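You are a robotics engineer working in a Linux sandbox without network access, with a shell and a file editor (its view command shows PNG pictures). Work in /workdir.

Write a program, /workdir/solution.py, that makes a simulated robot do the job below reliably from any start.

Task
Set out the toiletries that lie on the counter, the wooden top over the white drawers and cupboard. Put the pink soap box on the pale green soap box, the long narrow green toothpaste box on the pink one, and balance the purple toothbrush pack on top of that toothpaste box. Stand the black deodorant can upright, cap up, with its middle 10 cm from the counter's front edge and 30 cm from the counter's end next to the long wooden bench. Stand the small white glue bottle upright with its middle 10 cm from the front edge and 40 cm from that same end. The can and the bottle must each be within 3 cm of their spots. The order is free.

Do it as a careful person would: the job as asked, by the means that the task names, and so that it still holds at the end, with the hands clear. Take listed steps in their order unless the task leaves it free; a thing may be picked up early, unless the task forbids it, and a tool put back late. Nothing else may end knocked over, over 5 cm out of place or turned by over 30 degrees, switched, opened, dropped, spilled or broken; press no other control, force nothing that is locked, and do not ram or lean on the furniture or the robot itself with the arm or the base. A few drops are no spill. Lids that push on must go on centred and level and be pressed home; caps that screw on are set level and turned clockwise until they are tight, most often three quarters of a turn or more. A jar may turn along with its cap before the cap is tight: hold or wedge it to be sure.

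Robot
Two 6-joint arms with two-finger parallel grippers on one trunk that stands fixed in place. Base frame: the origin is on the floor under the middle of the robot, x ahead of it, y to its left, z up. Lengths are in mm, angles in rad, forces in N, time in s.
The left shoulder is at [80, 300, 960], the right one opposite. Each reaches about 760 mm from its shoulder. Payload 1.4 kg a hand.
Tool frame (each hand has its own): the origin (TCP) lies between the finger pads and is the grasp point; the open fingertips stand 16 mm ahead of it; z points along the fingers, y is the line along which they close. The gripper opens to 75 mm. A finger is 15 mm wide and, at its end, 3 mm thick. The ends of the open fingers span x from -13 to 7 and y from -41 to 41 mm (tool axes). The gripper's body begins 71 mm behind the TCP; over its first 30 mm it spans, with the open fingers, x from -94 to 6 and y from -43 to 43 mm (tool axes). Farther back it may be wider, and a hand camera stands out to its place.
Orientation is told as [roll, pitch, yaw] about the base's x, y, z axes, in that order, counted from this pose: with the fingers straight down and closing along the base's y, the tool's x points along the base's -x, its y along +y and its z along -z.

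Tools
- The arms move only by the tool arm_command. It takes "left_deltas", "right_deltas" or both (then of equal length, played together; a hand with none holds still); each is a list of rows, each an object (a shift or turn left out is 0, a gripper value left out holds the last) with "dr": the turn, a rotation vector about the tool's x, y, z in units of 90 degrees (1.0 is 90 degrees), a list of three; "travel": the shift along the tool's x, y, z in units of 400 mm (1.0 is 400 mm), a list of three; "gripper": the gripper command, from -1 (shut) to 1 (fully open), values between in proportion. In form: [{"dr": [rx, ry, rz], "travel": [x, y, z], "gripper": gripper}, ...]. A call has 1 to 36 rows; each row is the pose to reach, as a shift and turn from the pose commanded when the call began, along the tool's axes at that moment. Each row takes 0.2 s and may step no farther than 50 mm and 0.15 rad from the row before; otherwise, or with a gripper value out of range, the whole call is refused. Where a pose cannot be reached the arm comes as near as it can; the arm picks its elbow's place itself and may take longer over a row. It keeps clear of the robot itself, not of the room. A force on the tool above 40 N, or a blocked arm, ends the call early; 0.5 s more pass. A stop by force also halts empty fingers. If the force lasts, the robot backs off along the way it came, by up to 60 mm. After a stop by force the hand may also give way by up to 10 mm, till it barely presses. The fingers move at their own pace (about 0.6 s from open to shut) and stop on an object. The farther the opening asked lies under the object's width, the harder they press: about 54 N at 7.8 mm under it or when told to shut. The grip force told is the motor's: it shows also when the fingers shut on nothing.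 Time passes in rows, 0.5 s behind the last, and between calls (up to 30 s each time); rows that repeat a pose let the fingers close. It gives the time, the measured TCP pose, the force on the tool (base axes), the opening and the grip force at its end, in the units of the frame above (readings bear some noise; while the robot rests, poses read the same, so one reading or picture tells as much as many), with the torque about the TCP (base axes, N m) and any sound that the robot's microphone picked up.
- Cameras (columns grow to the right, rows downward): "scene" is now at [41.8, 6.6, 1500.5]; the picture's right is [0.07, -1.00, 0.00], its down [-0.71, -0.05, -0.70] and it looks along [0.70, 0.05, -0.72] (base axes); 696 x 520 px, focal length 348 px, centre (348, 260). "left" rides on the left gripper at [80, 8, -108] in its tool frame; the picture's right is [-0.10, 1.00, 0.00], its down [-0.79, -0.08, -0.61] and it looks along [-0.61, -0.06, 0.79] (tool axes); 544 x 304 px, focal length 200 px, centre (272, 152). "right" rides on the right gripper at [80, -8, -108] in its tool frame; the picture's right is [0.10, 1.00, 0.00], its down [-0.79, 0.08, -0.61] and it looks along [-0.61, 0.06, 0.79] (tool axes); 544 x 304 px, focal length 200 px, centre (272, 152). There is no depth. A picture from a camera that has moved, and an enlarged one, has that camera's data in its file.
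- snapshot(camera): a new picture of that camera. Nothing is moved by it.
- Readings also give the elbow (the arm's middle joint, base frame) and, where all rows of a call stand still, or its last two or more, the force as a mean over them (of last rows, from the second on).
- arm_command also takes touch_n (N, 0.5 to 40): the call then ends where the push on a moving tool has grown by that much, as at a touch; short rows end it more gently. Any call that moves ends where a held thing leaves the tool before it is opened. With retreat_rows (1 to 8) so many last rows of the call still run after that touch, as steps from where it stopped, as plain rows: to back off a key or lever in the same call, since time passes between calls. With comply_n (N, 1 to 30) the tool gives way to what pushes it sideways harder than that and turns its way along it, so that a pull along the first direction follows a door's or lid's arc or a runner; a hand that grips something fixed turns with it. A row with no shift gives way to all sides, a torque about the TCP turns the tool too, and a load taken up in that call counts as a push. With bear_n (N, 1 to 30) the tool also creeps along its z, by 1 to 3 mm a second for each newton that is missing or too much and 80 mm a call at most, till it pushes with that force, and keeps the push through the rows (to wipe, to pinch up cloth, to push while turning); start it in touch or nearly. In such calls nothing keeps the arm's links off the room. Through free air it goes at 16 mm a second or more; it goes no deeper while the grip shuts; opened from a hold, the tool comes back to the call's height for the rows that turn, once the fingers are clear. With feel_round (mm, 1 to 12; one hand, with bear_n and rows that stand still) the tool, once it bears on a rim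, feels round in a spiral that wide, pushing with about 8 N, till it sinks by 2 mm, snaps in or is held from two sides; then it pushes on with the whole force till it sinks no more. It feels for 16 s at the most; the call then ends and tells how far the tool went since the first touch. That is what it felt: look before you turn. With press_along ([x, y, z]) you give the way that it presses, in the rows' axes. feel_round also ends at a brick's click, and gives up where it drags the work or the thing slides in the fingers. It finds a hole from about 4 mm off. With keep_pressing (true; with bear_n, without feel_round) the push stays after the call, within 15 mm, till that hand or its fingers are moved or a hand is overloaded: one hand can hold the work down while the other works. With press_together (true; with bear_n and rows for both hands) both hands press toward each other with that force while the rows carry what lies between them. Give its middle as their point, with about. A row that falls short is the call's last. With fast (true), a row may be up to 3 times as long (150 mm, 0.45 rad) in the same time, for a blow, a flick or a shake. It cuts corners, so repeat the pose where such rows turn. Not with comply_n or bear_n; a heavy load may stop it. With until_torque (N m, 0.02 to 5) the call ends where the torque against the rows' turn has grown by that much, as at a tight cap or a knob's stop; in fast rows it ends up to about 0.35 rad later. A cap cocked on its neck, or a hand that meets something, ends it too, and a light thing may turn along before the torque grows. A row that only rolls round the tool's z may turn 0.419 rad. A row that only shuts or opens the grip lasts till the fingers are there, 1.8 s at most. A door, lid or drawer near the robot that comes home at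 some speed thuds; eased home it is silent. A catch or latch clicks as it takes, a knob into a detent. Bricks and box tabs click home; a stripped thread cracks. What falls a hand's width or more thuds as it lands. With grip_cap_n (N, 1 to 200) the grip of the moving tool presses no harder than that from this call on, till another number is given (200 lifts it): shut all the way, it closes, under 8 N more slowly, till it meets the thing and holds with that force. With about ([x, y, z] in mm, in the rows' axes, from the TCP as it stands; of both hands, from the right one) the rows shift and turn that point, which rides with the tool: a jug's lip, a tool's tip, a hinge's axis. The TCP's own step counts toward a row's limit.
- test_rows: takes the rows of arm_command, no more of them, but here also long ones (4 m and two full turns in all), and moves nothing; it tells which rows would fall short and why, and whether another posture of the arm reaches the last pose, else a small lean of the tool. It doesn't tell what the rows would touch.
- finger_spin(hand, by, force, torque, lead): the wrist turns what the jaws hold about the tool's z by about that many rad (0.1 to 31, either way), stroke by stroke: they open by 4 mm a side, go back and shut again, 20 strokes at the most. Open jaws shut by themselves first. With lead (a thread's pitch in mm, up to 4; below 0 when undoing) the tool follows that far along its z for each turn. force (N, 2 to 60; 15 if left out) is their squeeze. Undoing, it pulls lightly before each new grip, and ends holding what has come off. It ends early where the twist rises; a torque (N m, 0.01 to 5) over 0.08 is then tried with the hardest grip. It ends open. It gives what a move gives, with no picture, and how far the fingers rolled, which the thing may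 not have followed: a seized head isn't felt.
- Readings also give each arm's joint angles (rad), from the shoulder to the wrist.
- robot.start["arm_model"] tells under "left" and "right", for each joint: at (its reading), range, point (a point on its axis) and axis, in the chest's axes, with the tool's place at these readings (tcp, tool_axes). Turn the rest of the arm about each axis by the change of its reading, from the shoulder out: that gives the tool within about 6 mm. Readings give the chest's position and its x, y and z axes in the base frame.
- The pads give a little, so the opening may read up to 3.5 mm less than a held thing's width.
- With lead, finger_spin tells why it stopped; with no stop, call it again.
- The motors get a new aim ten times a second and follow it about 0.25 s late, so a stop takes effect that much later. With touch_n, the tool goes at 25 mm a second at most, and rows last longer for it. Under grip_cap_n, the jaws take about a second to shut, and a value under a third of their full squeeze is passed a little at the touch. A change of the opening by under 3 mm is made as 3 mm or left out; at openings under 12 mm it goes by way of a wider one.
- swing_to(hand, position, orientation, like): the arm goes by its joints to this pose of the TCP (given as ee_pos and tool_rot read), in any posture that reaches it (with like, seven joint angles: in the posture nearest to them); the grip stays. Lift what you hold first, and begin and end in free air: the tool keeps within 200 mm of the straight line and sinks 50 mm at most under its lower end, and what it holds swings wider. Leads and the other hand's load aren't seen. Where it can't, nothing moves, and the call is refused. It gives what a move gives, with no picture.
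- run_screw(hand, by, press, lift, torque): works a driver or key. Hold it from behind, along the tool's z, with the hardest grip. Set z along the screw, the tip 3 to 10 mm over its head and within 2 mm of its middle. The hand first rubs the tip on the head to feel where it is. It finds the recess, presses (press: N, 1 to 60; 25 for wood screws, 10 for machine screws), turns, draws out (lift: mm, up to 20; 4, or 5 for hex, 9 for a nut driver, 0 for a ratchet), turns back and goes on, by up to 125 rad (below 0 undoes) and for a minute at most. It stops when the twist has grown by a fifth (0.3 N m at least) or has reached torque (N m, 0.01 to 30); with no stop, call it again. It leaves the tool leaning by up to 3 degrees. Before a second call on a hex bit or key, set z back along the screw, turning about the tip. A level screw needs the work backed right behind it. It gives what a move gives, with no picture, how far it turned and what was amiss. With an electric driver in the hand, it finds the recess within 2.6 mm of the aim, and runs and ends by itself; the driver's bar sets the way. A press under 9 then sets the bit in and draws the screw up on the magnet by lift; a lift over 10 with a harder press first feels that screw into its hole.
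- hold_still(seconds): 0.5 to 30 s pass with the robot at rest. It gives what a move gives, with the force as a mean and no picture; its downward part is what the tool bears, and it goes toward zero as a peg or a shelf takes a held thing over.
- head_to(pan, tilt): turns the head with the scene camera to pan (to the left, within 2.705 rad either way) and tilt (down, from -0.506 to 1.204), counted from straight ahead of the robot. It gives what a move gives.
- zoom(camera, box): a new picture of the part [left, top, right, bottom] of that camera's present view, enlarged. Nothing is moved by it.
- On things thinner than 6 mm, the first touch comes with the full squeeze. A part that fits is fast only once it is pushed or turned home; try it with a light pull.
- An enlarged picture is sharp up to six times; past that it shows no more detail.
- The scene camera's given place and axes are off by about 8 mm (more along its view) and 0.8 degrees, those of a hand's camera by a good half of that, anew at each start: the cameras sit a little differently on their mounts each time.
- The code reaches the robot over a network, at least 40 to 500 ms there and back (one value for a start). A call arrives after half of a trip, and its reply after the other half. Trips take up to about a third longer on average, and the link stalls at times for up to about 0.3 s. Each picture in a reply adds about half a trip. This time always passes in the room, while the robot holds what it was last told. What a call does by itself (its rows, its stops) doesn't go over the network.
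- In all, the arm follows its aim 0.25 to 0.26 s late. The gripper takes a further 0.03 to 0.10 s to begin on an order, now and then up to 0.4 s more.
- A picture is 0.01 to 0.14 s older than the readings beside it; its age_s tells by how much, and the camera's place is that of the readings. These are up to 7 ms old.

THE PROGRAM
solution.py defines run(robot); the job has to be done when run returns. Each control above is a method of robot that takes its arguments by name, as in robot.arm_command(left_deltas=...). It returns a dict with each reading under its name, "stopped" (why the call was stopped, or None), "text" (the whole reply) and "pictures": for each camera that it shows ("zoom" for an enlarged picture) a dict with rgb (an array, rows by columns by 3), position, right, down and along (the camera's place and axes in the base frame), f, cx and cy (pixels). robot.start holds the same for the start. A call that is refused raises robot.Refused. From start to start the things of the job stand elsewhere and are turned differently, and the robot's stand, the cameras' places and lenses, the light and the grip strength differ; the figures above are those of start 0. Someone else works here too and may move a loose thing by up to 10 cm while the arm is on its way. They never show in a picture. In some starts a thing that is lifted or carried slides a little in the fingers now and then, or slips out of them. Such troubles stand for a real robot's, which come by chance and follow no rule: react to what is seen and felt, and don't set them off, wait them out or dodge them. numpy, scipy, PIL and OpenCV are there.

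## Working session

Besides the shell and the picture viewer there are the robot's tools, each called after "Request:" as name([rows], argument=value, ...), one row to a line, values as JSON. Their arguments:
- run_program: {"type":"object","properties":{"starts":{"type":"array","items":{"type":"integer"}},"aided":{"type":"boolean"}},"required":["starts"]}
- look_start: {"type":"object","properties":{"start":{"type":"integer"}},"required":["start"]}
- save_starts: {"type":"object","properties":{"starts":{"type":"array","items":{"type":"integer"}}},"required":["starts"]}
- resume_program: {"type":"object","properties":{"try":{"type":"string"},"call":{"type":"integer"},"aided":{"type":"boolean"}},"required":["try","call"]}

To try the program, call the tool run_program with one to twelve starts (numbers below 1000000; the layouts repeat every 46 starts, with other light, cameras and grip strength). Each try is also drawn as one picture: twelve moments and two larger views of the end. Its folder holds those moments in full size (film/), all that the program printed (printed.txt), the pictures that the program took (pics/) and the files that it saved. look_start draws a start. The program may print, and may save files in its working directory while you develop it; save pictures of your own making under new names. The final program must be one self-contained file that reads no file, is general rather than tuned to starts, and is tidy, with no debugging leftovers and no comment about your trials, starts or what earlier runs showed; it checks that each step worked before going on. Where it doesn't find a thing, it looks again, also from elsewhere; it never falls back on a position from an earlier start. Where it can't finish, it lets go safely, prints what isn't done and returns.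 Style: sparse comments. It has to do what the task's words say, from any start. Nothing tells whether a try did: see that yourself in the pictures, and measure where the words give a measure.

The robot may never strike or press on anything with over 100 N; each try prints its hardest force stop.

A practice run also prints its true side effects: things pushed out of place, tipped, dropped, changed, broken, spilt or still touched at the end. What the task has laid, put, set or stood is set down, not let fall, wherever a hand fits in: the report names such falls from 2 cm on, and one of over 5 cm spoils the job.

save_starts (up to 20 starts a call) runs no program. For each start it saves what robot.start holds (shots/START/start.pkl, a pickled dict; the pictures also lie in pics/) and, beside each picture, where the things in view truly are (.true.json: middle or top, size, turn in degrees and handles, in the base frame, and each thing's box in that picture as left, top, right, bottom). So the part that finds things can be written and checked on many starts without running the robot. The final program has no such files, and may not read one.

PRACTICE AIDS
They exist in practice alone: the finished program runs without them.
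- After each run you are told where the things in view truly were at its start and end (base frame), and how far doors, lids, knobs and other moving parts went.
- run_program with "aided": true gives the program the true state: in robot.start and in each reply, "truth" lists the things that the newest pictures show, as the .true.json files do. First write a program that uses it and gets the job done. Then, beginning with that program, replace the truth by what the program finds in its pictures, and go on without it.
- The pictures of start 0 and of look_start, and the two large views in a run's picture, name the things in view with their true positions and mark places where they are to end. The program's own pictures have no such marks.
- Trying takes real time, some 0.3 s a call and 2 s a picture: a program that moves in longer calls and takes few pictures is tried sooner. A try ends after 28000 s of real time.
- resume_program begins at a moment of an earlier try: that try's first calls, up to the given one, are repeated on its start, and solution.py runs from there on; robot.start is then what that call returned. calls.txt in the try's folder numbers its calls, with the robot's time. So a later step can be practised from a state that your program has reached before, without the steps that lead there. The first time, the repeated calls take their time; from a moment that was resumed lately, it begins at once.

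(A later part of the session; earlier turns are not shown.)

```bash
cd /workdir && cat dev/build.sh && sh dev/build.sh hooks && wc -l src/*.py dev/hooks.py solution.py && cat src/1_geom.py
```

```text
cd /workdir; cat src/[0-9]*.py > solution.py; for f in "$@"; do cat dev/$f.py >> solution.py; done; python -m py_compile solution.py && wc -l solution.py; rm -rf __pycache__
1619 solution.py
   276 src/1_geom.py
   296 src/2_vision.py
   225 src/3_arm.py
   284 src/4_plan.py
   461 src/5_job.py
    77 dev/hooks.py
  1619 solution.py
  3238 total
"""Sets out the toiletries on the counter.

The head camera maps the counter and the things on it. The hand cameras tie each
hand to that map before every grasp and every set-down. Lengths are in mm.
"""
import copy
from collections import Counter as Tally, namedtuple
from contextlib import suppress
from heapq import heappop, heappush
from itertools import count as count_up, product

import cv2
import numpy as np
from scipy.ndimage import gaussian_filter1d
from scipy.spatial import ConvexHull
from scipy.spatial.transform import Rotation

TOP = 900.0
COUNTER_SIZE = (608.0, 1010.0, 25.5)
BYSTANDERS = ("juice", "drink")
UP = np.array([0.0, 0.0, 1.0])
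DOWN = np.diag([-1.0, 1.0, -1.0])
CORNERS = np.array(list(product((-1.0, 1.0), repeat=3)))


# ---------------------------------------------------------------- geometry

def turn(vector):
    return Rotation.from_rotvec(vector).as_matrix()


def turn_of(R):
    return Rotation.from_matrix(R).as_rotvec()


def about_axis(angle, i, j):
    R = np.zeros(np.shape(angle) + (3, 3)) + np.eye(3)
    R[..., i, i] = R[..., j, j] = np.cos(angle)
    R[..., j, i] = np.sin(angle)
    R[..., i, j] = -R[..., j, i]
    return R


def rx(angle):
    return about_axis(angle, 1, 2)


def ry(angle):
    return about_axis(angle, 2, 0)


def rz(angle):
    return about_axis(angle, 0, 1)


def inv(R):
    return np.swapaxes(R, -1, -2)


def apply(R, v):
    return (R @ np.asarray(v, float)[..., None])[..., 0]


def norm(v):
    return np.linalg.norm(v, axis=-1)


def unit(v):
    return v / np.maximum(norm(v), 1e-9)[..., None]


def combos(*values):
    return [a.ravel() for a in np.meshgrid(*values, indexing="ij")]


class Pose(namedtuple("Pose", "p R")):
    """A place and axes, or an array of them."""

    def __mul__(self, other):
        return Pose(self.p + apply(self.R, other.p), self.R @ other.R)

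    def inverse(self):
        return Pose(-apply(inv(self.R), self.p), inv(self.R))

    def pick(self, index):
        return Pose(self.p[index], self.R[index])

    def shifted(self, shift):
        return Pose(self.p + shift, self.R)

    def placed(self, points):
        return self.p[..., None, :] + points @ inv(self.R)


def twist(x, about):
    R = turn(x[3:])
    return Pose(about - R @ about + x[:3], R)


class Solid(namedtuple("Solid", "p R half round", defaults=[False])):
    """A box, or a cylinder about its z."""

    def distance(self, points):
        d = np.abs((points - self.p) @ self.R)
        if self.round:
            d = np.stack([np.hypot(d[..., 0], d[..., 1]) - self.half[0], d[..., 2] - self.half[2]], -1)
        else:
            d = d - self.half
        return norm(np.maximum(d, 0)) + np.minimum(d.max(-1), 0)

    def hides(self, points, eye):
        start = (points - self.p) @ self.R
        ray = (eye - self.p) @ self.R - start + 1e-9
        a, b = (-np.array(self.half) - start) / ray, (self.half - start) / ray
        enter, leave = np.minimum(a, b).max(-1), np.maximum(a, b).min(-1)
        return (leave > np.maximum(enter, 0.01)) & (enter < 1)


def lathe(profile, squash=1.0):
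    angles = np.arange(24) * np.pi / 12
    return np.array([[r * np.cos(a), squash * r * np.sin(a), z] for z, r in profile for a in angles])


def polyline(points, closed=False):
    points = np.concatenate([points, points[:1]]) if closed else points
    return np.stack([points[:-1], points[1:]], 1)


def silhouette(points, eye):
    along = unit(points.mean(0) - eye)
    across = unit(np.cross(along, [0.3, 0.5, 0.81]))
    q = (points - eye) @ np.array([across, np.cross(along, across), along]).T
    return polyline(points[ConvexHull(q[:, :2] / np.maximum(q[:, 2:], 1.0)).vertices], closed=True)


# ------------------------------------------------------------------ things

class Thing:
    """A box at the pose p, R. 'rests' lists the ways it can lie, the usual one first."""

    def __init__(self, name, size, rests=()):
        self.name, self.half = name, np.array(size) / 2
        self.rests = [np.eye(3), *rests]
        self.hulls = [CORNERS * self.half]
        self.parts = [(np.zeros(3), self.half, False)]
        self.symmetry = np.pi
        self.p = self.R = self.doubted = None

    def at(self, p, R):
        other = copy.copy(self)
        other.p, other.R, other.doubted = np.array(p, float), R, False
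        return other

    def resting(self, xy, R, level):
        return self.at([xy[0], xy[1], level - (np.concatenate(self.hulls) @ R[2]).min()], R)

    def pose(self):
        return Pose(self.p, self.R)

    def rest(self):
        return max(self.rests, key=lambda rest: abs(rest[2] @ self.R[2]))

    def placed(self, points):
        return self.p + points @ self.R.T

    def heights(self):
        z = self.placed(np.concatenate(self.hulls))[:, 2]
        return z.min(), z.max()

    def footing(self):
        """The heading of its longer level side, and its half length, width and height as it rests."""
        upright = np.abs(self.R[2]).argmax()
        long, short = sorted({0, 1, 2} - {upright}, key=lambda axis: -self.half[axis])
        return np.arctan2(self.R[1, long], self.R[0, long]), self.half[[long, short, upright]]

    def grid(self, step, inset=0):
        """Points all over its top."""
        heading, halves = self.footing()
        x, y = np.meshgrid(*[np.arange(inset - half, half - inset, step) for half in halves[:2]], indexing="ij")
        return self.p + np.stack([x, y, 0 * x + halves[2]], -1) @ rz(heading).T

    def from_middle(self, point):
        """How far the point lies off its middle, in half lengths and half widths."""
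        heading, halves = self.footing()
        return np.abs((point - self.p) @ rz(heading) / halves)[..., :2].max(-1)

    def carries(self, other):
        return abs(other.heights()[0] - self.heights()[1]) < 4 and self.from_middle(other.p) < 1

    def solids(self):
        return [Solid(self.placed(c), self.R, half, is_round) for c, half, is_round in self.parts]

    def edges(self, eye):
        eye = (eye - self.p) @ self.R
        facing = CORNERS * eye > self.half
        pairs = [(i, i | bit) for i in range(8) for axis, bit in enumerate((4, 2, 1))
                 if not i & bit and np.delete(facing[i], axis).any()]
        return self.placed(self.hulls[0][np.array(pairs, int).reshape(-1, 2)])

    def skin(self):
        """Points on the surface, in the thing's own axes."""
        points = []
        for centre, half, is_round in self.parts:
            steps = [np.linspace(-h, h, 2 + int(h / 14)) for h in half]
            if is_round:
                points.append(centre + lathe([(z, half[0]) for z in steps[2]])[::3])
            else:
                points.append(centre + np.stack(combos(*steps), 1))
        return np.concatenate(points)


class Bottle(Thing):
    """A body of revolution; each profile lists (height, radius) of one convex piece."""

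    def __init__(self, name, profiles, squash=1.0, rests=()):
        height, radius = profiles[-1][-1][0], max(r for _, r in profiles[0])
        super().__init__(name, (2 * radius, 2 * radius * squash, height), rests)
        middle = UP * height / 2
        self.hulls = [lathe(p, squash if i == 0 else 1.0) - middle for i, p in enumerate(profiles)]
        self.parts = []
        for profile in profiles:
            (low, _), (high, radius) = np.min(profile, 0), np.max(profile, 0)
            self.parts.append((UP * (low + high) / 2 - middle, np.array([radius, radius, (high - low) / 2]), True))
        self.symmetry = np.pi if squash < 1 else 0.0

    def edges(self, eye):
        edges = []
        for i, hull in enumerate(self.hulls):
            outline = silhouette(self.placed(hull), eye)
            for j, solid in enumerate(self.solids()):
                if j != i:
                    outline = outline[~solid.hides(outline.mean(1), eye)]
            edges.append(outline)
        return np.concatenate(edges)


class Pack(Thing):
    """A card with a blister along its middle."""

    def __init__(self, name):
        super().__init__(name, (236, 36, 15))
        self.parts = [(UP * -7.0, np.array([118, 18, 0.5]), False), (np.zeros(3), np.array([92, 10, 7.5]), False)]
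        self.hulls = [centre + CORNERS * half for centre, half, _ in self.parts]

    def edges(self, eye):
        pieces = [np.linspace(a, b, 13) for a, b in polyline(self.hulls[0][[1, 3, 7, 5]], closed=True)]
        edges = self.placed(np.concatenate([polyline(p) for p in pieces]))
        return edges[~self.solids()[1].hides(edges.mean(1), eye)]


class Counter(Thing):
    """The slab of the counter: x runs to the wall and y to the bench."""

    def __init__(self):
        super().__init__("counter", COUNTER_SIZE)

    def spot(self, from_front, from_bench):
        return self.placed(self.half * [-1, 1, 1] + [from_front, -from_bench, 0])


def make_things():
    on_side, on_end = rx(np.pi / 2), ry(np.pi / 2)
    things = [
        Bottle("juice", [[(0, 36), (8, 40), (150, 40), (205, 19)], [(205, 20), (237, 20)]]),
        Bottle("drink", [[(0, 26), (8, 33), (102, 33), (115, 27)]]),
        Bottle("can", [[(0, 22.5), (2.5, 24.5), (125.5, 24.5), (128, 22.5)]], rests=[on_end]),
        Pack("pack"),
        Thing("paste", (146, 40, 34), [on_side]),
        Thing("green", (96, 64, 31), [on_side, on_end]),
        Thing("pink", (96, 64, 31), [on_side, on_end]),
        Bottle("glue", [[(0, 19.5), (3, 21.5), (62, 21.5), (68, 19.5), (73, 13)], [(78, 9.5), (91, 9.5)],
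                        [(91, 6), (108, 2.5)]], squash=32 / 43, rests=[on_side]),
    ]
    return {thing.name: thing for thing in things}
```

```bash
cd /workdir && cat src/2_vision.py
```

```text
# ------------------------------------------------------------------ vision

# Per component, in hundredths: weight, mean and spread of log(R/G), log(G/B), log(G), counted from the wood's.
COLOURS = {
    "wood": [(80, 0, 1, -1, 2, 3, 7), (10, -5, -8, 1, 2, 4, 11), (10, 1, 3, -10, 4, 6, 30)],
    "pink": [(67, -8, -15, 29, 4, 3, 8), (20, 6, -4, -37, 4, 4, 16), (13, -6, -18, -1, 4, 6, 18)],
    "green": [(55, -24, 1, 32, 4, 4, 8), (26, -22, 11, -25, 6, 8, 18), (19, -20, -9, 24, 6, 6, 15)],
    "paste": [(48, -16, -5, 31, 3, 7, 9), (38, -13, 7, -10, 3, 8, 15), (14, -6, -1, -34, 5, 14, 28)],
    "pack": [(41, -11, -25, -23, 4, 10, 32), (34, -18, -30, -54, 4, 5, 14), (25, -2, -61, -80, 6, 11, 26)],
    "can": [(41, -13, -24, -80, 3, 4, 40), (35, 0, -25, -140, 6, 33, 41), (24, -9, -44, -73, 3, 9, 29)],
    "glue": [(53, -9, -13, -6, 3, 4, 12), (32, -13, -20, 23, 2, 3, 11), (15, -27, 20, -53, 11, 17, 25)],
    "juice": [(57, 19, 56, -2, 6, 11, 8), (28, 29, 70, -39, 4, 23, 9), (15, -7, -13, -1, 3, 3, 12)],
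    "drink": [(25, -11, -19, -16, 2, 3, 8), (35, -13, -13, 2, 5, 10, 28), (40, -51, 30, -49, 11, 10, 16)],
}
TINT = np.float32([[1, 0, 0], [-1, 1, 1], [0, -1, 0]])
RANDOM = np.random.default_rng(0)


def sample(image, uv):
    flat = uv.reshape(len(uv), -1, 2).astype(np.float32)
    values = cv2.remap(image, flat[..., 0], flat[..., 1], cv2.INTER_LINEAR, borderMode=cv2.BORDER_REPLICATE)
    return values.reshape(uv.shape[:-1] + image.shape[2:])


def paint(image, uv, value):
    cv2.fillConvexPoly(image, cv2.convexHull(np.clip(uv, -5000, 5000).round().astype(np.int32)), value)


def disc(radius):
    return cv2.getStructuringElement(cv2.MORPH_ELLIPSE, (2 * radius + 1, 2 * radius + 1))


class View:
    """A picture with its camera's pose. 'free' marks the pixels that may be used."""

    def __init__(self, picture):
        rgb = picture["rgb"].astype(np.float32)
        axes = np.array([picture["right"], picture["down"], picture["along"]]).T
        self.pose = Pose(np.array(picture["position"], float), turn(turn_of(axes)))
        self.f, self.centre = picture["f"], np.array([picture["cx"], picture["cy"]]) - 0.5
        self.lab = cv2.GaussianBlur(cv2.cvtColor(rgb / 255, cv2.COLOR_RGB2Lab) * np.float32([1, 2, 2]), (0, 0), 0.6)
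        self.tint = np.log(cv2.GaussianBlur(rgb, (0, 0), 0.6) + 6) @ TINT
        self.free = np.ones(rgb.shape[:2], np.uint8)
        self.size = np.array(rgb.shape[1::-1])
        self.likeness = {}

    def depth(self, points):
        return (points - self.pose.p) @ self.pose.R[:, 2]

    def project(self, points):
        q = (points - self.pose.p) @ self.pose.R
        return self.centre + self.f * q[..., :2] / np.maximum(q[..., 2:], 1)

    def on_level(self, uv, z):
        ray = self.pose.R @ np.append(uv - self.centre, self.f)
        return self.pose.p + ray * (z - self.pose.p[2]) / ray[2]

    def shows(self, points, others=()):
        uv = self.project(points)
        ok = (self.depth(points) > 25) & (uv > 3).all(-1) & (uv < self.size - 4).all(-1)
        u, v = np.clip(uv.round(), 0, self.size - 1).astype(int).T
        ok &= self.free[v, u].T > 0
        for thing in others:
            for solid in thing.solids():
                ok &= ~solid.hides(points, self.pose.p)
        return ok

    def cover(self, points, margin):
        mask = np.ones_like(self.free)
        paint(mask, self.project(points), 0)
        self.free &= cv2.erode(mask, disc(margin))

    def cover_balls(self, points, radii):
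        for uv, depth, radius in zip(self.project(points), self.depth(points), radii):
            if depth > 100:
                cv2.circle(self.free, tuple(uv.round().astype(int).tolist()), int(self.f * (radius + 18) / depth), 0, -1)

    def classify(self, counter):
        """Rates each pixel's likeness to each thing; beyond the counter, colours count for little."""
        points = counter.grid(12).reshape(-1, 3)
        uv = self.project(points[self.shows(points)])
        wood = np.median(sample(self.tint, uv) if len(uv) else self.tint.reshape(-1, 3), 0)
        density = dict.fromkeys(COLOURS, 0.0)
        for name, table in COLOURS.items():
            for weight, mean, spread in (np.split(row, [1, 4]) for row in np.float32(table) / 100):
                clipped = np.minimum((wood + mean) @ np.linalg.inv(TINT), np.float32(np.log(261))) @ TINT
                density[name] += weight / spread.prod() * np.exp(-0.5 * (((self.tint - clipped) / spread) ** 2).sum(-1))
        rivals = density["wood"] + 0.1 * sum(density.values()) + 2
        other = 0.3 * (1 - density["wood"] / rivals)
        cap = np.full(self.free.shape, 0.25, np.float32)
        if len(uv):
            paint(cap, self.project(points[self.depth(points) > 20]), 1)
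        self.likeness = {name: np.clip(own / (0.9 * own + rivals), other, cap) for name, own in density.items()}

    def outline(self, thing, others, step=6):
        """Evenly spread points on the thing's visible edges, with the edges' normals in the picture."""
        edges = thing.edges(self.pose.p)
        counts = 1 + (norm(edges[:, 1] - edges[:, 0]) / 1.5).astype(int)
        tangents = np.repeat((edges[:, 1] - edges[:, 0]) / counts[:, None], counts, 0)
        points = np.repeat(edges[:, 0], counts, 0) + tangents * np.concatenate([np.arange(n) + 0.5 for n in counts])[:, None]
        ok = self.shows(points, [other for other in others if other.name != thing.name])
        along = self.project(points[ok] + tangents[ok]) - self.project(points[ok])
        chosen = np.flatnonzero(np.diff(np.cumsum(norm(along)) // step))
        return points[ok][chosen], unit(along[chosen])[:, ::-1] * [1, -1]

    def peaks(self, points, normals, reach):
        """How clearly an edge runs at each offset along the normals."""
        offsets, along = np.arange(-reach - 2, reach + 3), np.arange(-3, 4, 1.5)
        uv = (self.project(points)[:, None, None] + offsets[:, None, None] * normals[:, None, None]
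              + along[:, None] * (normals[:, ::-1] * [1, -1])[:, None, None])
        colours = sample(self.lab, uv)
        slopes = (colours[:, 2:] - colours[:, :-2]) / 2
        strength = norm(slopes.mean(2)) ** 3 / (norm(slopes).mean(2) + 0.3) ** 2
        a, b, c = strength[:, :-2], strength[:, 1:-1], strength[:, 2:]
        weight = ((b > a) & (b >= c)) * b ** 2 / (b ** 2 + 9) * (sample(self.free, uv[:, 2:-2, 2]) > 0)
        fraction = np.clip(0.5 * (a - c) / np.minimum(a - 2 * b + c, -1e-6), -0.5, 0.5)
        peaks = weight * (1 - np.abs(fraction))
        peaks[:, 1:] += (weight * np.maximum(fraction, 0))[:, :-1]
        peaks[:, :-1] += (weight * np.maximum(-fraction, 0))[:, 1:]
        return peaks

    def support(self, thing, others=()):
        """The share of the thing's visible edges that the picture bears out, and their count."""
        points, normals = self.outline(thing, others)
        if not len(points):
            return 0.0, 0
        found = self.peaks(points, normals, 2) @ [0.3, 1, 1, 1, 0.3]
        return np.minimum(found / 0.35, 1).mean(), len(points)

    def stencil(self, thing, corner, size):
        """A kernel that averages the thing's silhouette, less the band round it."""
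        inside = np.zeros(size[::-1], np.uint8)
        for hull in thing.hulls:
            paint(inside, self.project(thing.placed(hull)) - corner, 1)
        band = cv2.dilate(inside, disc(5)) - cv2.dilate(inside, disc(1))
        return np.float32(inside / max(inside.sum(), 1) - 0.7 * band / max(band.sum(), 1))


def best_offset(J, peaks, now, tries):
    """The most likely parameters (unit prior), where J gives the edges' offsets per change from 'now'."""
    reach = peaks.shape[1] // 2

    def score(X, blur):
        table = np.log1p(15 * np.sqrt(blur) * gaussian_filter1d(peaks, blur, axis=1, mode="constant"))
        index = np.clip(np.round((X - now) @ J.T).astype(int) + reach, 0, 2 * reach)
        return 0.3 * table[np.arange(len(J)), index].sum(1) - 0.5 * (X ** 2).sum(1)

    blur = max(1.0, reach / 9)
    X = RANDOM.standard_normal((tries + 1, len(now)))
    X[0] = 0
    X = now + X * min(1.0, 0.6 * reach / np.sqrt((J ** 2).sum(1).mean()))
    X = X[np.argsort(-score(X, blur))[:12]]
    for width in np.geomspace(1.3 * blur, 0.8, 10):
        miss = np.arange(-reach, reach + 1) - ((X - now) @ J.T)[..., None]
        pull = peaks * np.exp(-0.5 * (miss / width) ** 2)
        total = pull.sum(2) + 1e-9
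        weight = 0.3 * total / (total + 0.15) / width ** 2
        H = J.T * weight[:, None] @ J + np.eye(len(now))
        X = X + np.linalg.solve(H, ((weight * (pull * miss).sum(2) / total) @ J - X)[..., None])[..., 0]
    best = np.argmax(score(X, 1.0))
    return X[best], np.linalg.inv(H[best])


def align(view, things, others, about, spread, stages):
    """The rigid motion that lays the things' edges on the picture's, with its parameters and their covariance.

    The columns of 'spread' are the likely motions (shift, turn about the point); stages lists (reach, tries).
    """
    x, covariance = np.zeros(spread.shape[1]), np.eye(spread.shape[1])
    for reach, tries in stages:
        motion = twist(spread @ x, about)
        moved = [thing.at(*(motion * thing)) for thing in things]
        blockers = [thing for thing in moved + list(others) if thing.name != "counter"]
        points, normals = map(np.concatenate, zip(*[view.outline(thing, blockers) for thing in moved]))
        if len(points) < 4:
            break
        nudges = spread[:3].T[:, None] + np.cross(spread[3:].T[:, None], points - motion.placed(about[None]))
        J = ((view.project(points + 1e-3 * nudges) - view.project(points)) * normals).sum(-1).T / 1e-3
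        x, covariance = best_offset(J, view.peaks(points, normals, reach), x, tries)
    return twist(spread @ x, about), x, covariance


def refit(view, thing, others, shift, yaw, reach, lift=0.0, tilt=0.0):
    spread = np.diag([shift, shift, lift, tilt, tilt, yaw])
    motion = align(view, [thing], others, thing.p, spread, [(reach, 40 * reach), (4, 0)])[0]
    return thing.at(*(motion * thing))


def find_counter(view):
    """The counter, with the camera's correction that makes it level at its known height."""
    cell = 8
    size = (np.array(COUNTER_SIZE[:2]) / cell).round().astype(int)
    warmth = view.tint[..., 0] + view.tint[..., 1]
    wood = np.clip(warmth - np.percentile(warmth, 35), 0, 0.3) * (view.tint[..., 2] > 4)
    kernel = np.pad(np.ones(size, np.float32), 8, constant_values=-2)
    x, y = np.meshgrid(np.arange(-700, 701, cell), np.arange(-900, 901, cell), indexing="ij")
    plan = np.stack([x, y, 0 * x], -1)
    guesses = []
    for yaw in np.radians(np.arange(-24, 25, 3)):
        points = plan @ rz(yaw).T + [720, 0, TOP]
        match = cv2.matchTemplate(np.float32(sample(wood, view.project(points))), kernel, cv2.TM_CCORR)
        i, j = np.unravel_index(match.argmax(), match.shape) + np.array(kernel.shape) // 2
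        guesses.append((match.max(), yaw, points[i, j]))
    _, yaw, middle = max(guesses, key=lambda guess: guess[0])
    counter = Counter().resting(middle, rz(yaw), TOP - COUNTER_SIZE[2])
    spread = np.diag([15, 15, 10, 0.015, 0.015, 0.03])
    seen = align(view, [counter], [], counter.p, spread, [(20, 3000), (7, 200), (4, 0)])[0] * counter
    counter = counter.resting(seen.p, rz(np.arctan2(seen.R[1, 0], seen.R[0, 0])), TOP - COUNTER_SIZE[2])
    return counter, Pose(counter.p, counter.R) * seen.inverse()


def surface(view, thing, others):
    """Pixels that show the thing."""
    points = thing.placed(0.8 * thing.skin())
    return view.project(points[view.shows(points, [other for other in others if other.name != thing.name])])


def rating(view, thing, others):
    """How well edges and colours bear the thing out, from 0 to 1."""
    share, count = view.support(thing, others)
    uv = surface(view, thing, others)
    if count < 8 or not len(uv):
        return 0.0
    return share ** 2 * np.sqrt(sample(view.likeness[thing.name], uv).mean())


def candidates(view, thing, base, known):
    """Rated poses at which the thing may rest on the base."""
    level = base.heights()[1]
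    likeness = view.likeness[thing.name] * view.free
    for other in known:
        for hull in other.hulls:
            paint(likeness, view.project(other.placed(hull)), 0.2)
    found = []
    for rest in thing.rests:
        height = thing.resting((0, 0), rest, level).p[2]
        points = base.grid(6) + UP * (height - level)
        heat = cv2.GaussianBlur(sample(likeness, view.project(points)) * view.shows(points), (0, 0), 3.5)
        for _ in range(4):
            i, j = np.unravel_index(heat.argmax(), heat.shape)
            if heat[i, j] < 0.2:
                break
            cv2.circle(heat, (int(j), int(i)), 11, 0, -1)
            uv, scale = view.project(points[i, j]), view.f / view.depth(points[i, j])
            half, slack = int(scale * norm(thing.half) * 1.3) + 8, int(scale * (15 + 0.7 * thing.half.max()))
            patch = cv2.getRectSubPix(likeness, (2 * (half + slack) + 1,) * 2, tuple(uv))
            guesses = []
            for yaw in np.arange(0, np.pi if thing.symmetry or rest[2, 2] < 0.5 else 0.1, 8 / thing.half.max()):
                kernel = view.stencil(thing.at(points[i, j], rz(yaw) @ rest), uv - half, (2 * half + 1,) * 2)
                _, best, _, where = cv2.minMaxLoc(cv2.matchTemplate(patch, kernel, cv2.TM_CCORR))
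                guesses.append((best, yaw, view.on_level(uv + where - slack, height)))
            fill, yaw, p = max(guesses, key=lambda guess: guess[0])
            guess = refit(view, thing.at(p, rz(yaw) @ rest), known, 5, 6 / thing.half.max(), 9)
            usual = 1.0 if rest is thing.rests[0] or thing.name == "can" else 0.85
            found.append((usual * rating(view, guess, known) * np.sqrt(max(fill, 0)), guess))
    return found


def overlap(a, b):
    points = a.placed(a.skin())
    return any(solid.distance(points).min() < -5 for solid in b.solids())


def find_things(view, counter, missing, known):
    """The missing things that the picture shows on the counter or on a box, the clearest first."""
    found = {}
    for least in (0.55, 0.35, 0.2, 0.05):
        present = [*known, *found.values()]
        bases = [counter] + [box for box in present if type(box) is Thing and not any(map(box.carries, present))]
        rated = [(value * (1.0 if base is counter else 0.8), guess)
                 for thing in missing if thing.name not in found and (least > 0.1 or thing.name in BYSTANDERS)
                 for base in bases for value, guess in candidates(view, thing, base, present) if base.carries(guess)]
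        for value, thing in sorted(rated, key=lambda pair: -pair[0]):
            if value > least and thing.name not in found and not any(
                    overlap(thing, other) or overlap(other, thing) for other in [*known, *found.values()]):
                found[thing.name] = thing
    if "pink" in found and "green" in found:
        pink, green = found["pink"], found["green"]
        if np.less(*[sample(view.tint, surface(view, box, []))[:, 0].mean() for box in (pink, green)]):
            found.update(pink=pink.at(green.p, green.R), green=green.at(pink.p, pink.R))
    return found


def cap_first(view, can, others):
    """The can with its z toward the cap: the purple band is deepest at the cap's rim."""
    def purple(low, high):
        ring = lathe([(z, can.half[0]) for z in np.linspace(low, high, 4)])
        points = can.placed(ring)
        facing = (unit(view.pose.p - points) * unit(ring * [1, 1, 0] @ can.R.T)).sum(1) > 0.15
        uv = view.project(points[facing & view.shows(points, [other for other in others if other.name != "can"])])
        return -sample(view.tint, uv)[:, 1].mean() if len(uv) else np.nan

    lead = purple(3, 14) - purple(-14, -3) + purple(-30, -21) - purple(21, 30)
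    return can.at(can.p, can.R @ rx(np.pi)) if lead < 0 else can
```

```bash
cd /workdir && cat src/3_arm.py
```

```text
# -------------------------------------------------------------------- arms

UPPER_ARM, FOREARM, BEND, WRIST, TOOL = 264.0, 252.25, 0.2402, 73.9, np.array([44.0, 0, 166.4])
# Joints: swivel, shoulder, elbow, wrist pitch, wrist yaw, roll.
LOWEST = np.array([-2.4, -1.4, 0.45, -1.52, -1.38, -2.03])
HIGHEST = np.array([2.4, 2.0, 2.8, 1.52, 1.38, 2.03])
RESERVE = np.array([0.05, 0.05, 0.17, 0.07, 0.07, 0.07])
PLAY = np.radians([0.25, 0.4, 0.3, 0.42, 0.39, 0.31])
WIDEST = 75.0


class Setback(Exception):
    """A step did not work."""


class GiveUp(Exception):
    """The job cannot be finished."""


def finger_points(opening):
    sections = ((16, -2, 3.5), (4, -13, 7), (-8, -25, 12), (-20, -38, 18), (-32, -58, 25), (-44, -88, 28), (-62, -88, 24))
    return np.array([(x, opening / 2 + y, z) for z, back, thickness in sections
                     for x in np.linspace(7, back, 2 + int((7 - back) / 22)) for y in (0 if z > -10 else 3, thickness)])


def hand_points(opening):
    """Balls (x, y, z, radius) that mark out the gripper and its camera, in the tool's axes."""
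    finger = finger_points(opening)
    hard = np.concatenate([finger, finger * [1, -1, 1], np.stack(combos(np.linspace(6, -92, 5), np.linspace(-44, 44, 7), -64), 1),
                           np.stack(combos((6, -92), (-44, 0, 44), -82), 1)])
    balls = [(-44, 0, -100, 30), (-44, 0, -130, 30), (-44, 0, -160, 30), (-78, 0, -92, 16), (86, 0, -117, 20)]
    return np.concatenate([np.pad(hard, ((0, 0), (0, 1))), balls, [(x, 0, -118, 7) for x in (0, 22, 44, 66)]])


def gap(points, radii, solids):
    """The least distance of each set of balls from the solids."""
    least = np.full(points.shape[:-2], 60.0)
    for solid in solids:
        near = norm(points - solid.p) < norm(solid.half) + radii + 60
        distance = np.full(near.shape, 200.0)
        distance[near] = solid.distance(points[near])
        least = np.minimum(least, (distance - radii).min(-1))
    return least


class Fingers(Thing):
    """The outline that the open fingers show to their own camera."""

    def __init__(self):
        super().__init__("fingers", (0, 0, 0))
        self.p, self.R = np.zeros(3), np.eye(3)

    def edges(self, eye):
        outline = np.array([[-45, 3.1, -27.8], [-20, 0.9, -1.2], [-2, 0, 13.8], [6.5, 0.9, 15.8], [6.8, 3.8, 15.6],
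                            [7, 5.4, 6], [7, 8.7, -12], [7, 15.9, -29.3]]) + [0, WIDEST / 2, 0]
        return self.placed(np.concatenate([polyline(outline), polyline(outline * [1, -1, 1])]))


class Arm:
    """'offset' leads from the tool's pose as read to its pose in the map; 'held' is a thing in the tool's axes."""

    def __init__(self, robot, name):
        self.robot, self.name, self.reading = robot, name, robot.start
        self.side = 1.0 if name == "left" else -1.0
        self.base = np.array([60, 300 * self.side, 960.0])
        self.parked = np.array([1.15 * self.side, -0.35, 1.75, 1.2, 0, 0])
        self.offset, self.lead = np.zeros(6), np.zeros(6)
        self.looked_from = self.mount = self.held = self.width = None

    def read(self):
        angles = self.reading[self.name + "_tool_rot"]
        return Pose(np.array(self.reading[self.name + "_ee_pos"], float), Rotation.from_euler("xyz", angles).as_matrix() @ DOWN)

    def opening(self):
        return self.reading[self.name + "_gripper_width"]

    def holds(self):
        return self.opening() > self.width - 10

    def mapped(self, read):
        return Pose(read.p + self.offset[:3], turn(self.offset[3:]) @ read.R)

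    def unmapped(self, pose):
        return Pose(pose.p - self.offset[:3], turn(-self.offset[3:]) @ pose.R)

    def pose(self):
        return self.mapped(self.read())

    def joints(self, pose):
        pose = self.unmapped(pose)
        wrist = pose.p - pose.R @ TOOL - self.base
        swivel = np.arctan2(wrist[..., 1], wrist[..., 0])
        M = rz(-swivel) @ pose.R
        pitch = np.arctan2(M[..., 0, 2], M[..., 2, 2]) % (2 * np.pi)
        out, up = norm(wrist[..., :2]) - 20 - WRIST * np.sin(pitch), wrist[..., 2] - WRIST * np.cos(pitch)
        bend = np.arccos(np.clip((out ** 2 + up ** 2 - UPPER_ARM ** 2 - FOREARM ** 2) / (2 * UPPER_ARM * FOREARM), -1, 1))
        shoulder = np.arctan2(out, up) - np.arctan2(FOREARM * np.sin(bend), UPPER_ARM + FOREARM * np.cos(bend))
        return np.stack([swivel, shoulder, bend + BEND, pitch - shoulder - bend - BEND,
                         -np.arcsin(np.clip(M[..., 1, 2], -1, 1)), np.arctan2(M[..., 1, 0], M[..., 1, 1])], -1)

    def links(self, q):
        """Shoulder, elbow, wrist pitch and wrist yaw joint, and the axes of the link that ends in the last."""
        swivel, pitch = rz(q[..., 0]), q[..., 1:4].sum(-1)
        shoulder = self.base + 20 * swivel[..., 0]
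        elbow = shoulder + UPPER_ARM * (swivel @ ry(q[..., 1]))[..., 2]
        wrist = elbow + FOREARM * (swivel @ ry(q[..., 1] + q[..., 2] - BEND))[..., 2]
        axes = swivel @ ry(pitch)
        return shoulder, elbow, wrist, wrist + WRIST * axes[..., 2], axes

    def tool(self, q):
        *_, yaw_joint, axes = self.links(q)
        R = axes @ rx(q[..., 4]) @ rz(q[..., 5])
        return self.mapped(Pose(yaw_joint + R @ TOOL, R))

    def strain(self, pose, reserve=1.0):
        """How awkward the pose is for the arm; infinite where it is out of reach."""
        q = self.joints(pose)
        slack = np.minimum(q - LOWEST, HIGHEST - q) - reserve * RESERVE
        cost = np.exp(-np.maximum(slack, 0) / 0.15).sum(-1) + q ** 2 @ [0.3, 0, 0, 0, 0.3, 0.1]
        return np.where(slack.min(-1) > 0, cost, np.inf)

    def balls(self, pose, opening, held=None):
        """Middles and radii of balls that mark out the arm, its hand and what that holds."""
        shoulder, elbow, wrist, yaw_joint, axes = self.links(self.joints(pose))
        arm = np.stack([shoulder + (elbow - shoulder) * t for t in (0.5, 0.75, 1)]
                       + [elbow + (wrist - elbow) * t for t in (0.2, 0.4, 0.6, 0.8, 1)]
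                       + [(wrist + yaw_joint) / 2] + [yaw_joint - axes[..., 0] * d for d in (55, 80, -40)], -2)
        hand = hand_points(opening)
        if held:
            hand = np.concatenate([hand, np.pad(held.placed(held.skin()), ((0, 0), (0, 1)))])
        points = np.concatenate([pose.placed(hand[:, :3]), arm + self.offset[:3]], -2)
        return points, np.append(hand[:, 3], [42, 45, 52, 48, 42, 42, 42, 45, 45, 36, 36, 28])

    def clearance(self, pose, solids, opening, held=None):
        return gap(*self.balls(pose, opening, held), solids)

    def command(self, rows, **options):
        self.reading = self.robot.arm_command(**{self.name + "_deltas": rows}, **options)
        return self.reading["stopped"]

    def follow(self, path):
        """Runs through these joint angles. Friction makes a joint trail its aim, so the aim leads it."""
        for part in np.array_split(path, 1 + len(path) // 36):
            q = self.joints(self.pose())
            aims = [q + self.lead]
            for change, goal in zip(np.diff([q, *part], axis=0), part):
                play = PLAY * [1, norm((self.links(goal)[2] - self.base)[:2]) / 270, 1, 1, 1, 1]
                self.lead = np.clip(self.lead + 4 * change, -play, play)
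                aims.append(goal + self.lead)
            steps = self.tool(aims[0]).inverse() * self.tool(np.array(aims[1:]))
            stopped = self.command([{"travel": (p / 400).tolist(), "dr": (turn_of(R) / (np.pi / 2)).tolist()}
                                    for p, R in zip(*steps)])
            self.lead = np.clip(aims[-1] - self.joints(self.pose()), -play, play)
            if stopped:
                raise Setback(stopped)
            if self.miss(self.tool(part[-1])) > 30:
                raise Setback(f"the {self.name} arm fell short")

    def miss(self, goal):
        return norm(self.pose().p - goal.p) + 40 * norm(turn_of(self.pose().R.T @ goal.R))

    def glide(self, goal, step=7, within=np.inf):
        """Goes straight to the pose, and makes up for what the soft joints leave over."""
        for _ in range(3):
            start = self.pose()
            swing = turn_of(goal.R @ start.R.T)
            t = np.linspace(0, 1, 2 + int(max(norm(goal.p - start.p) / step, norm(swing) / 0.08)))[1:, None]
            self.follow(self.joints(Pose(start.p + t * (goal.p - start.p), turn(t * swing) @ start.R)))
            if self.miss(goal) < within:
                break

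    def sweep(self, stations, step):
        """Joint angles along straight legs through the stations, at most a step of the tool apart."""
        stations, path = np.array(stations), []
        for a, b in zip(stations, stations[1:]):
            poses = self.tool(np.linspace(a, b, 21))
            widest = max(norm(np.diff(poses.p, axis=0)).max(), 300 * norm(turn_of(poses.R[1:] @ inv(poses.R[:-1]))).max())
            path.append(np.linspace(a, b, 2 + int(20 * widest / step))[1:])
        return np.concatenate(path)

    def route(self, goal, solids):
        start, lift = self.joints(self.pose()), np.array([0, -1.0, 0, 0, 0, 0])
        first, last = self.clearance(self.tool(np.array([start, goal])), solids, self.opening(), self.held) - 2
        ways = [[]] + [way for u in (0.1, 0.2, 0.35, 0.55)
                       for way in ([(start + goal) / 2 + u * lift], [start + u * lift, goal + u * lift])]
        for spread in np.linspace(0.05, 0.4, 80):
            vias = np.array([start, goal]) + RANDOM.uniform(0, 0.6, (2, 1)) * lift + RANDOM.normal(0, spread, (2, 6))
            ways.append(np.clip(vias, LOWEST + RESERVE, HIGHEST - RESERVE))
        for vias in ways:
            poses = self.tool(self.sweep([start, *vias, goal], 12))
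            steps = np.arange(len(poses.p))
            needed = np.minimum(22, np.minimum(first + 1.5 * steps, last + 1.5 * steps[::-1]))
            if (self.clearance(poses, solids, self.opening(), self.held) > needed).all():
                return [start, *vias, goal]
        raise Setback(f"the {self.name} arm has no free way")

    def travel(self, goal, solids):
        self.follow(self.sweep(self.route(goal, solids), 26))

    def grip(self, opening, **options):
        self.command([{"gripper": 2 * opening / WIDEST - 1}] * 2, **options)

    def view(self):
        """What the hand's camera sees past the fingers, in the tool's axes."""
        view = View(self.robot.snapshot(camera=self.name)["pictures"][self.name])
        view.pose = self.mount
        finger = finger_points(self.opening())
        for part in (finger, finger * [1, -1, 1], CORNERS * [50, 44, 13] + [-43, 0, -69]):
            view.cover(part, 3)
        return view

    def find_mount(self):
        """Measures the camera's place on the hand by the open fingers."""
        pictures = [self.robot.snapshot(camera=self.name)["pictures"][self.name],
                    self.robot.zoom(camera=self.name, box=[181, 90, 363, 192])["pictures"]["zoom"]]
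        views = [View(picture) for picture in pictures]
        self.mount = self.read().inverse() * views[0].pose
        for view, scale, stages in zip(views, (1.0, 0.3), ([(16, 1500), (4, 0)], [(6, 100), (4, 0)])):
            view.pose = self.mount
            spread = scale * np.diag([4, 4, 4, 0.006, 0.006, 0.006])
            view.pose = align(view, [Fingers()], [], self.mount.p, spread, stages)[0].inverse() * self.mount
            if view.support(Fingers())[0] > 0.5:
                self.mount = view.pose
```

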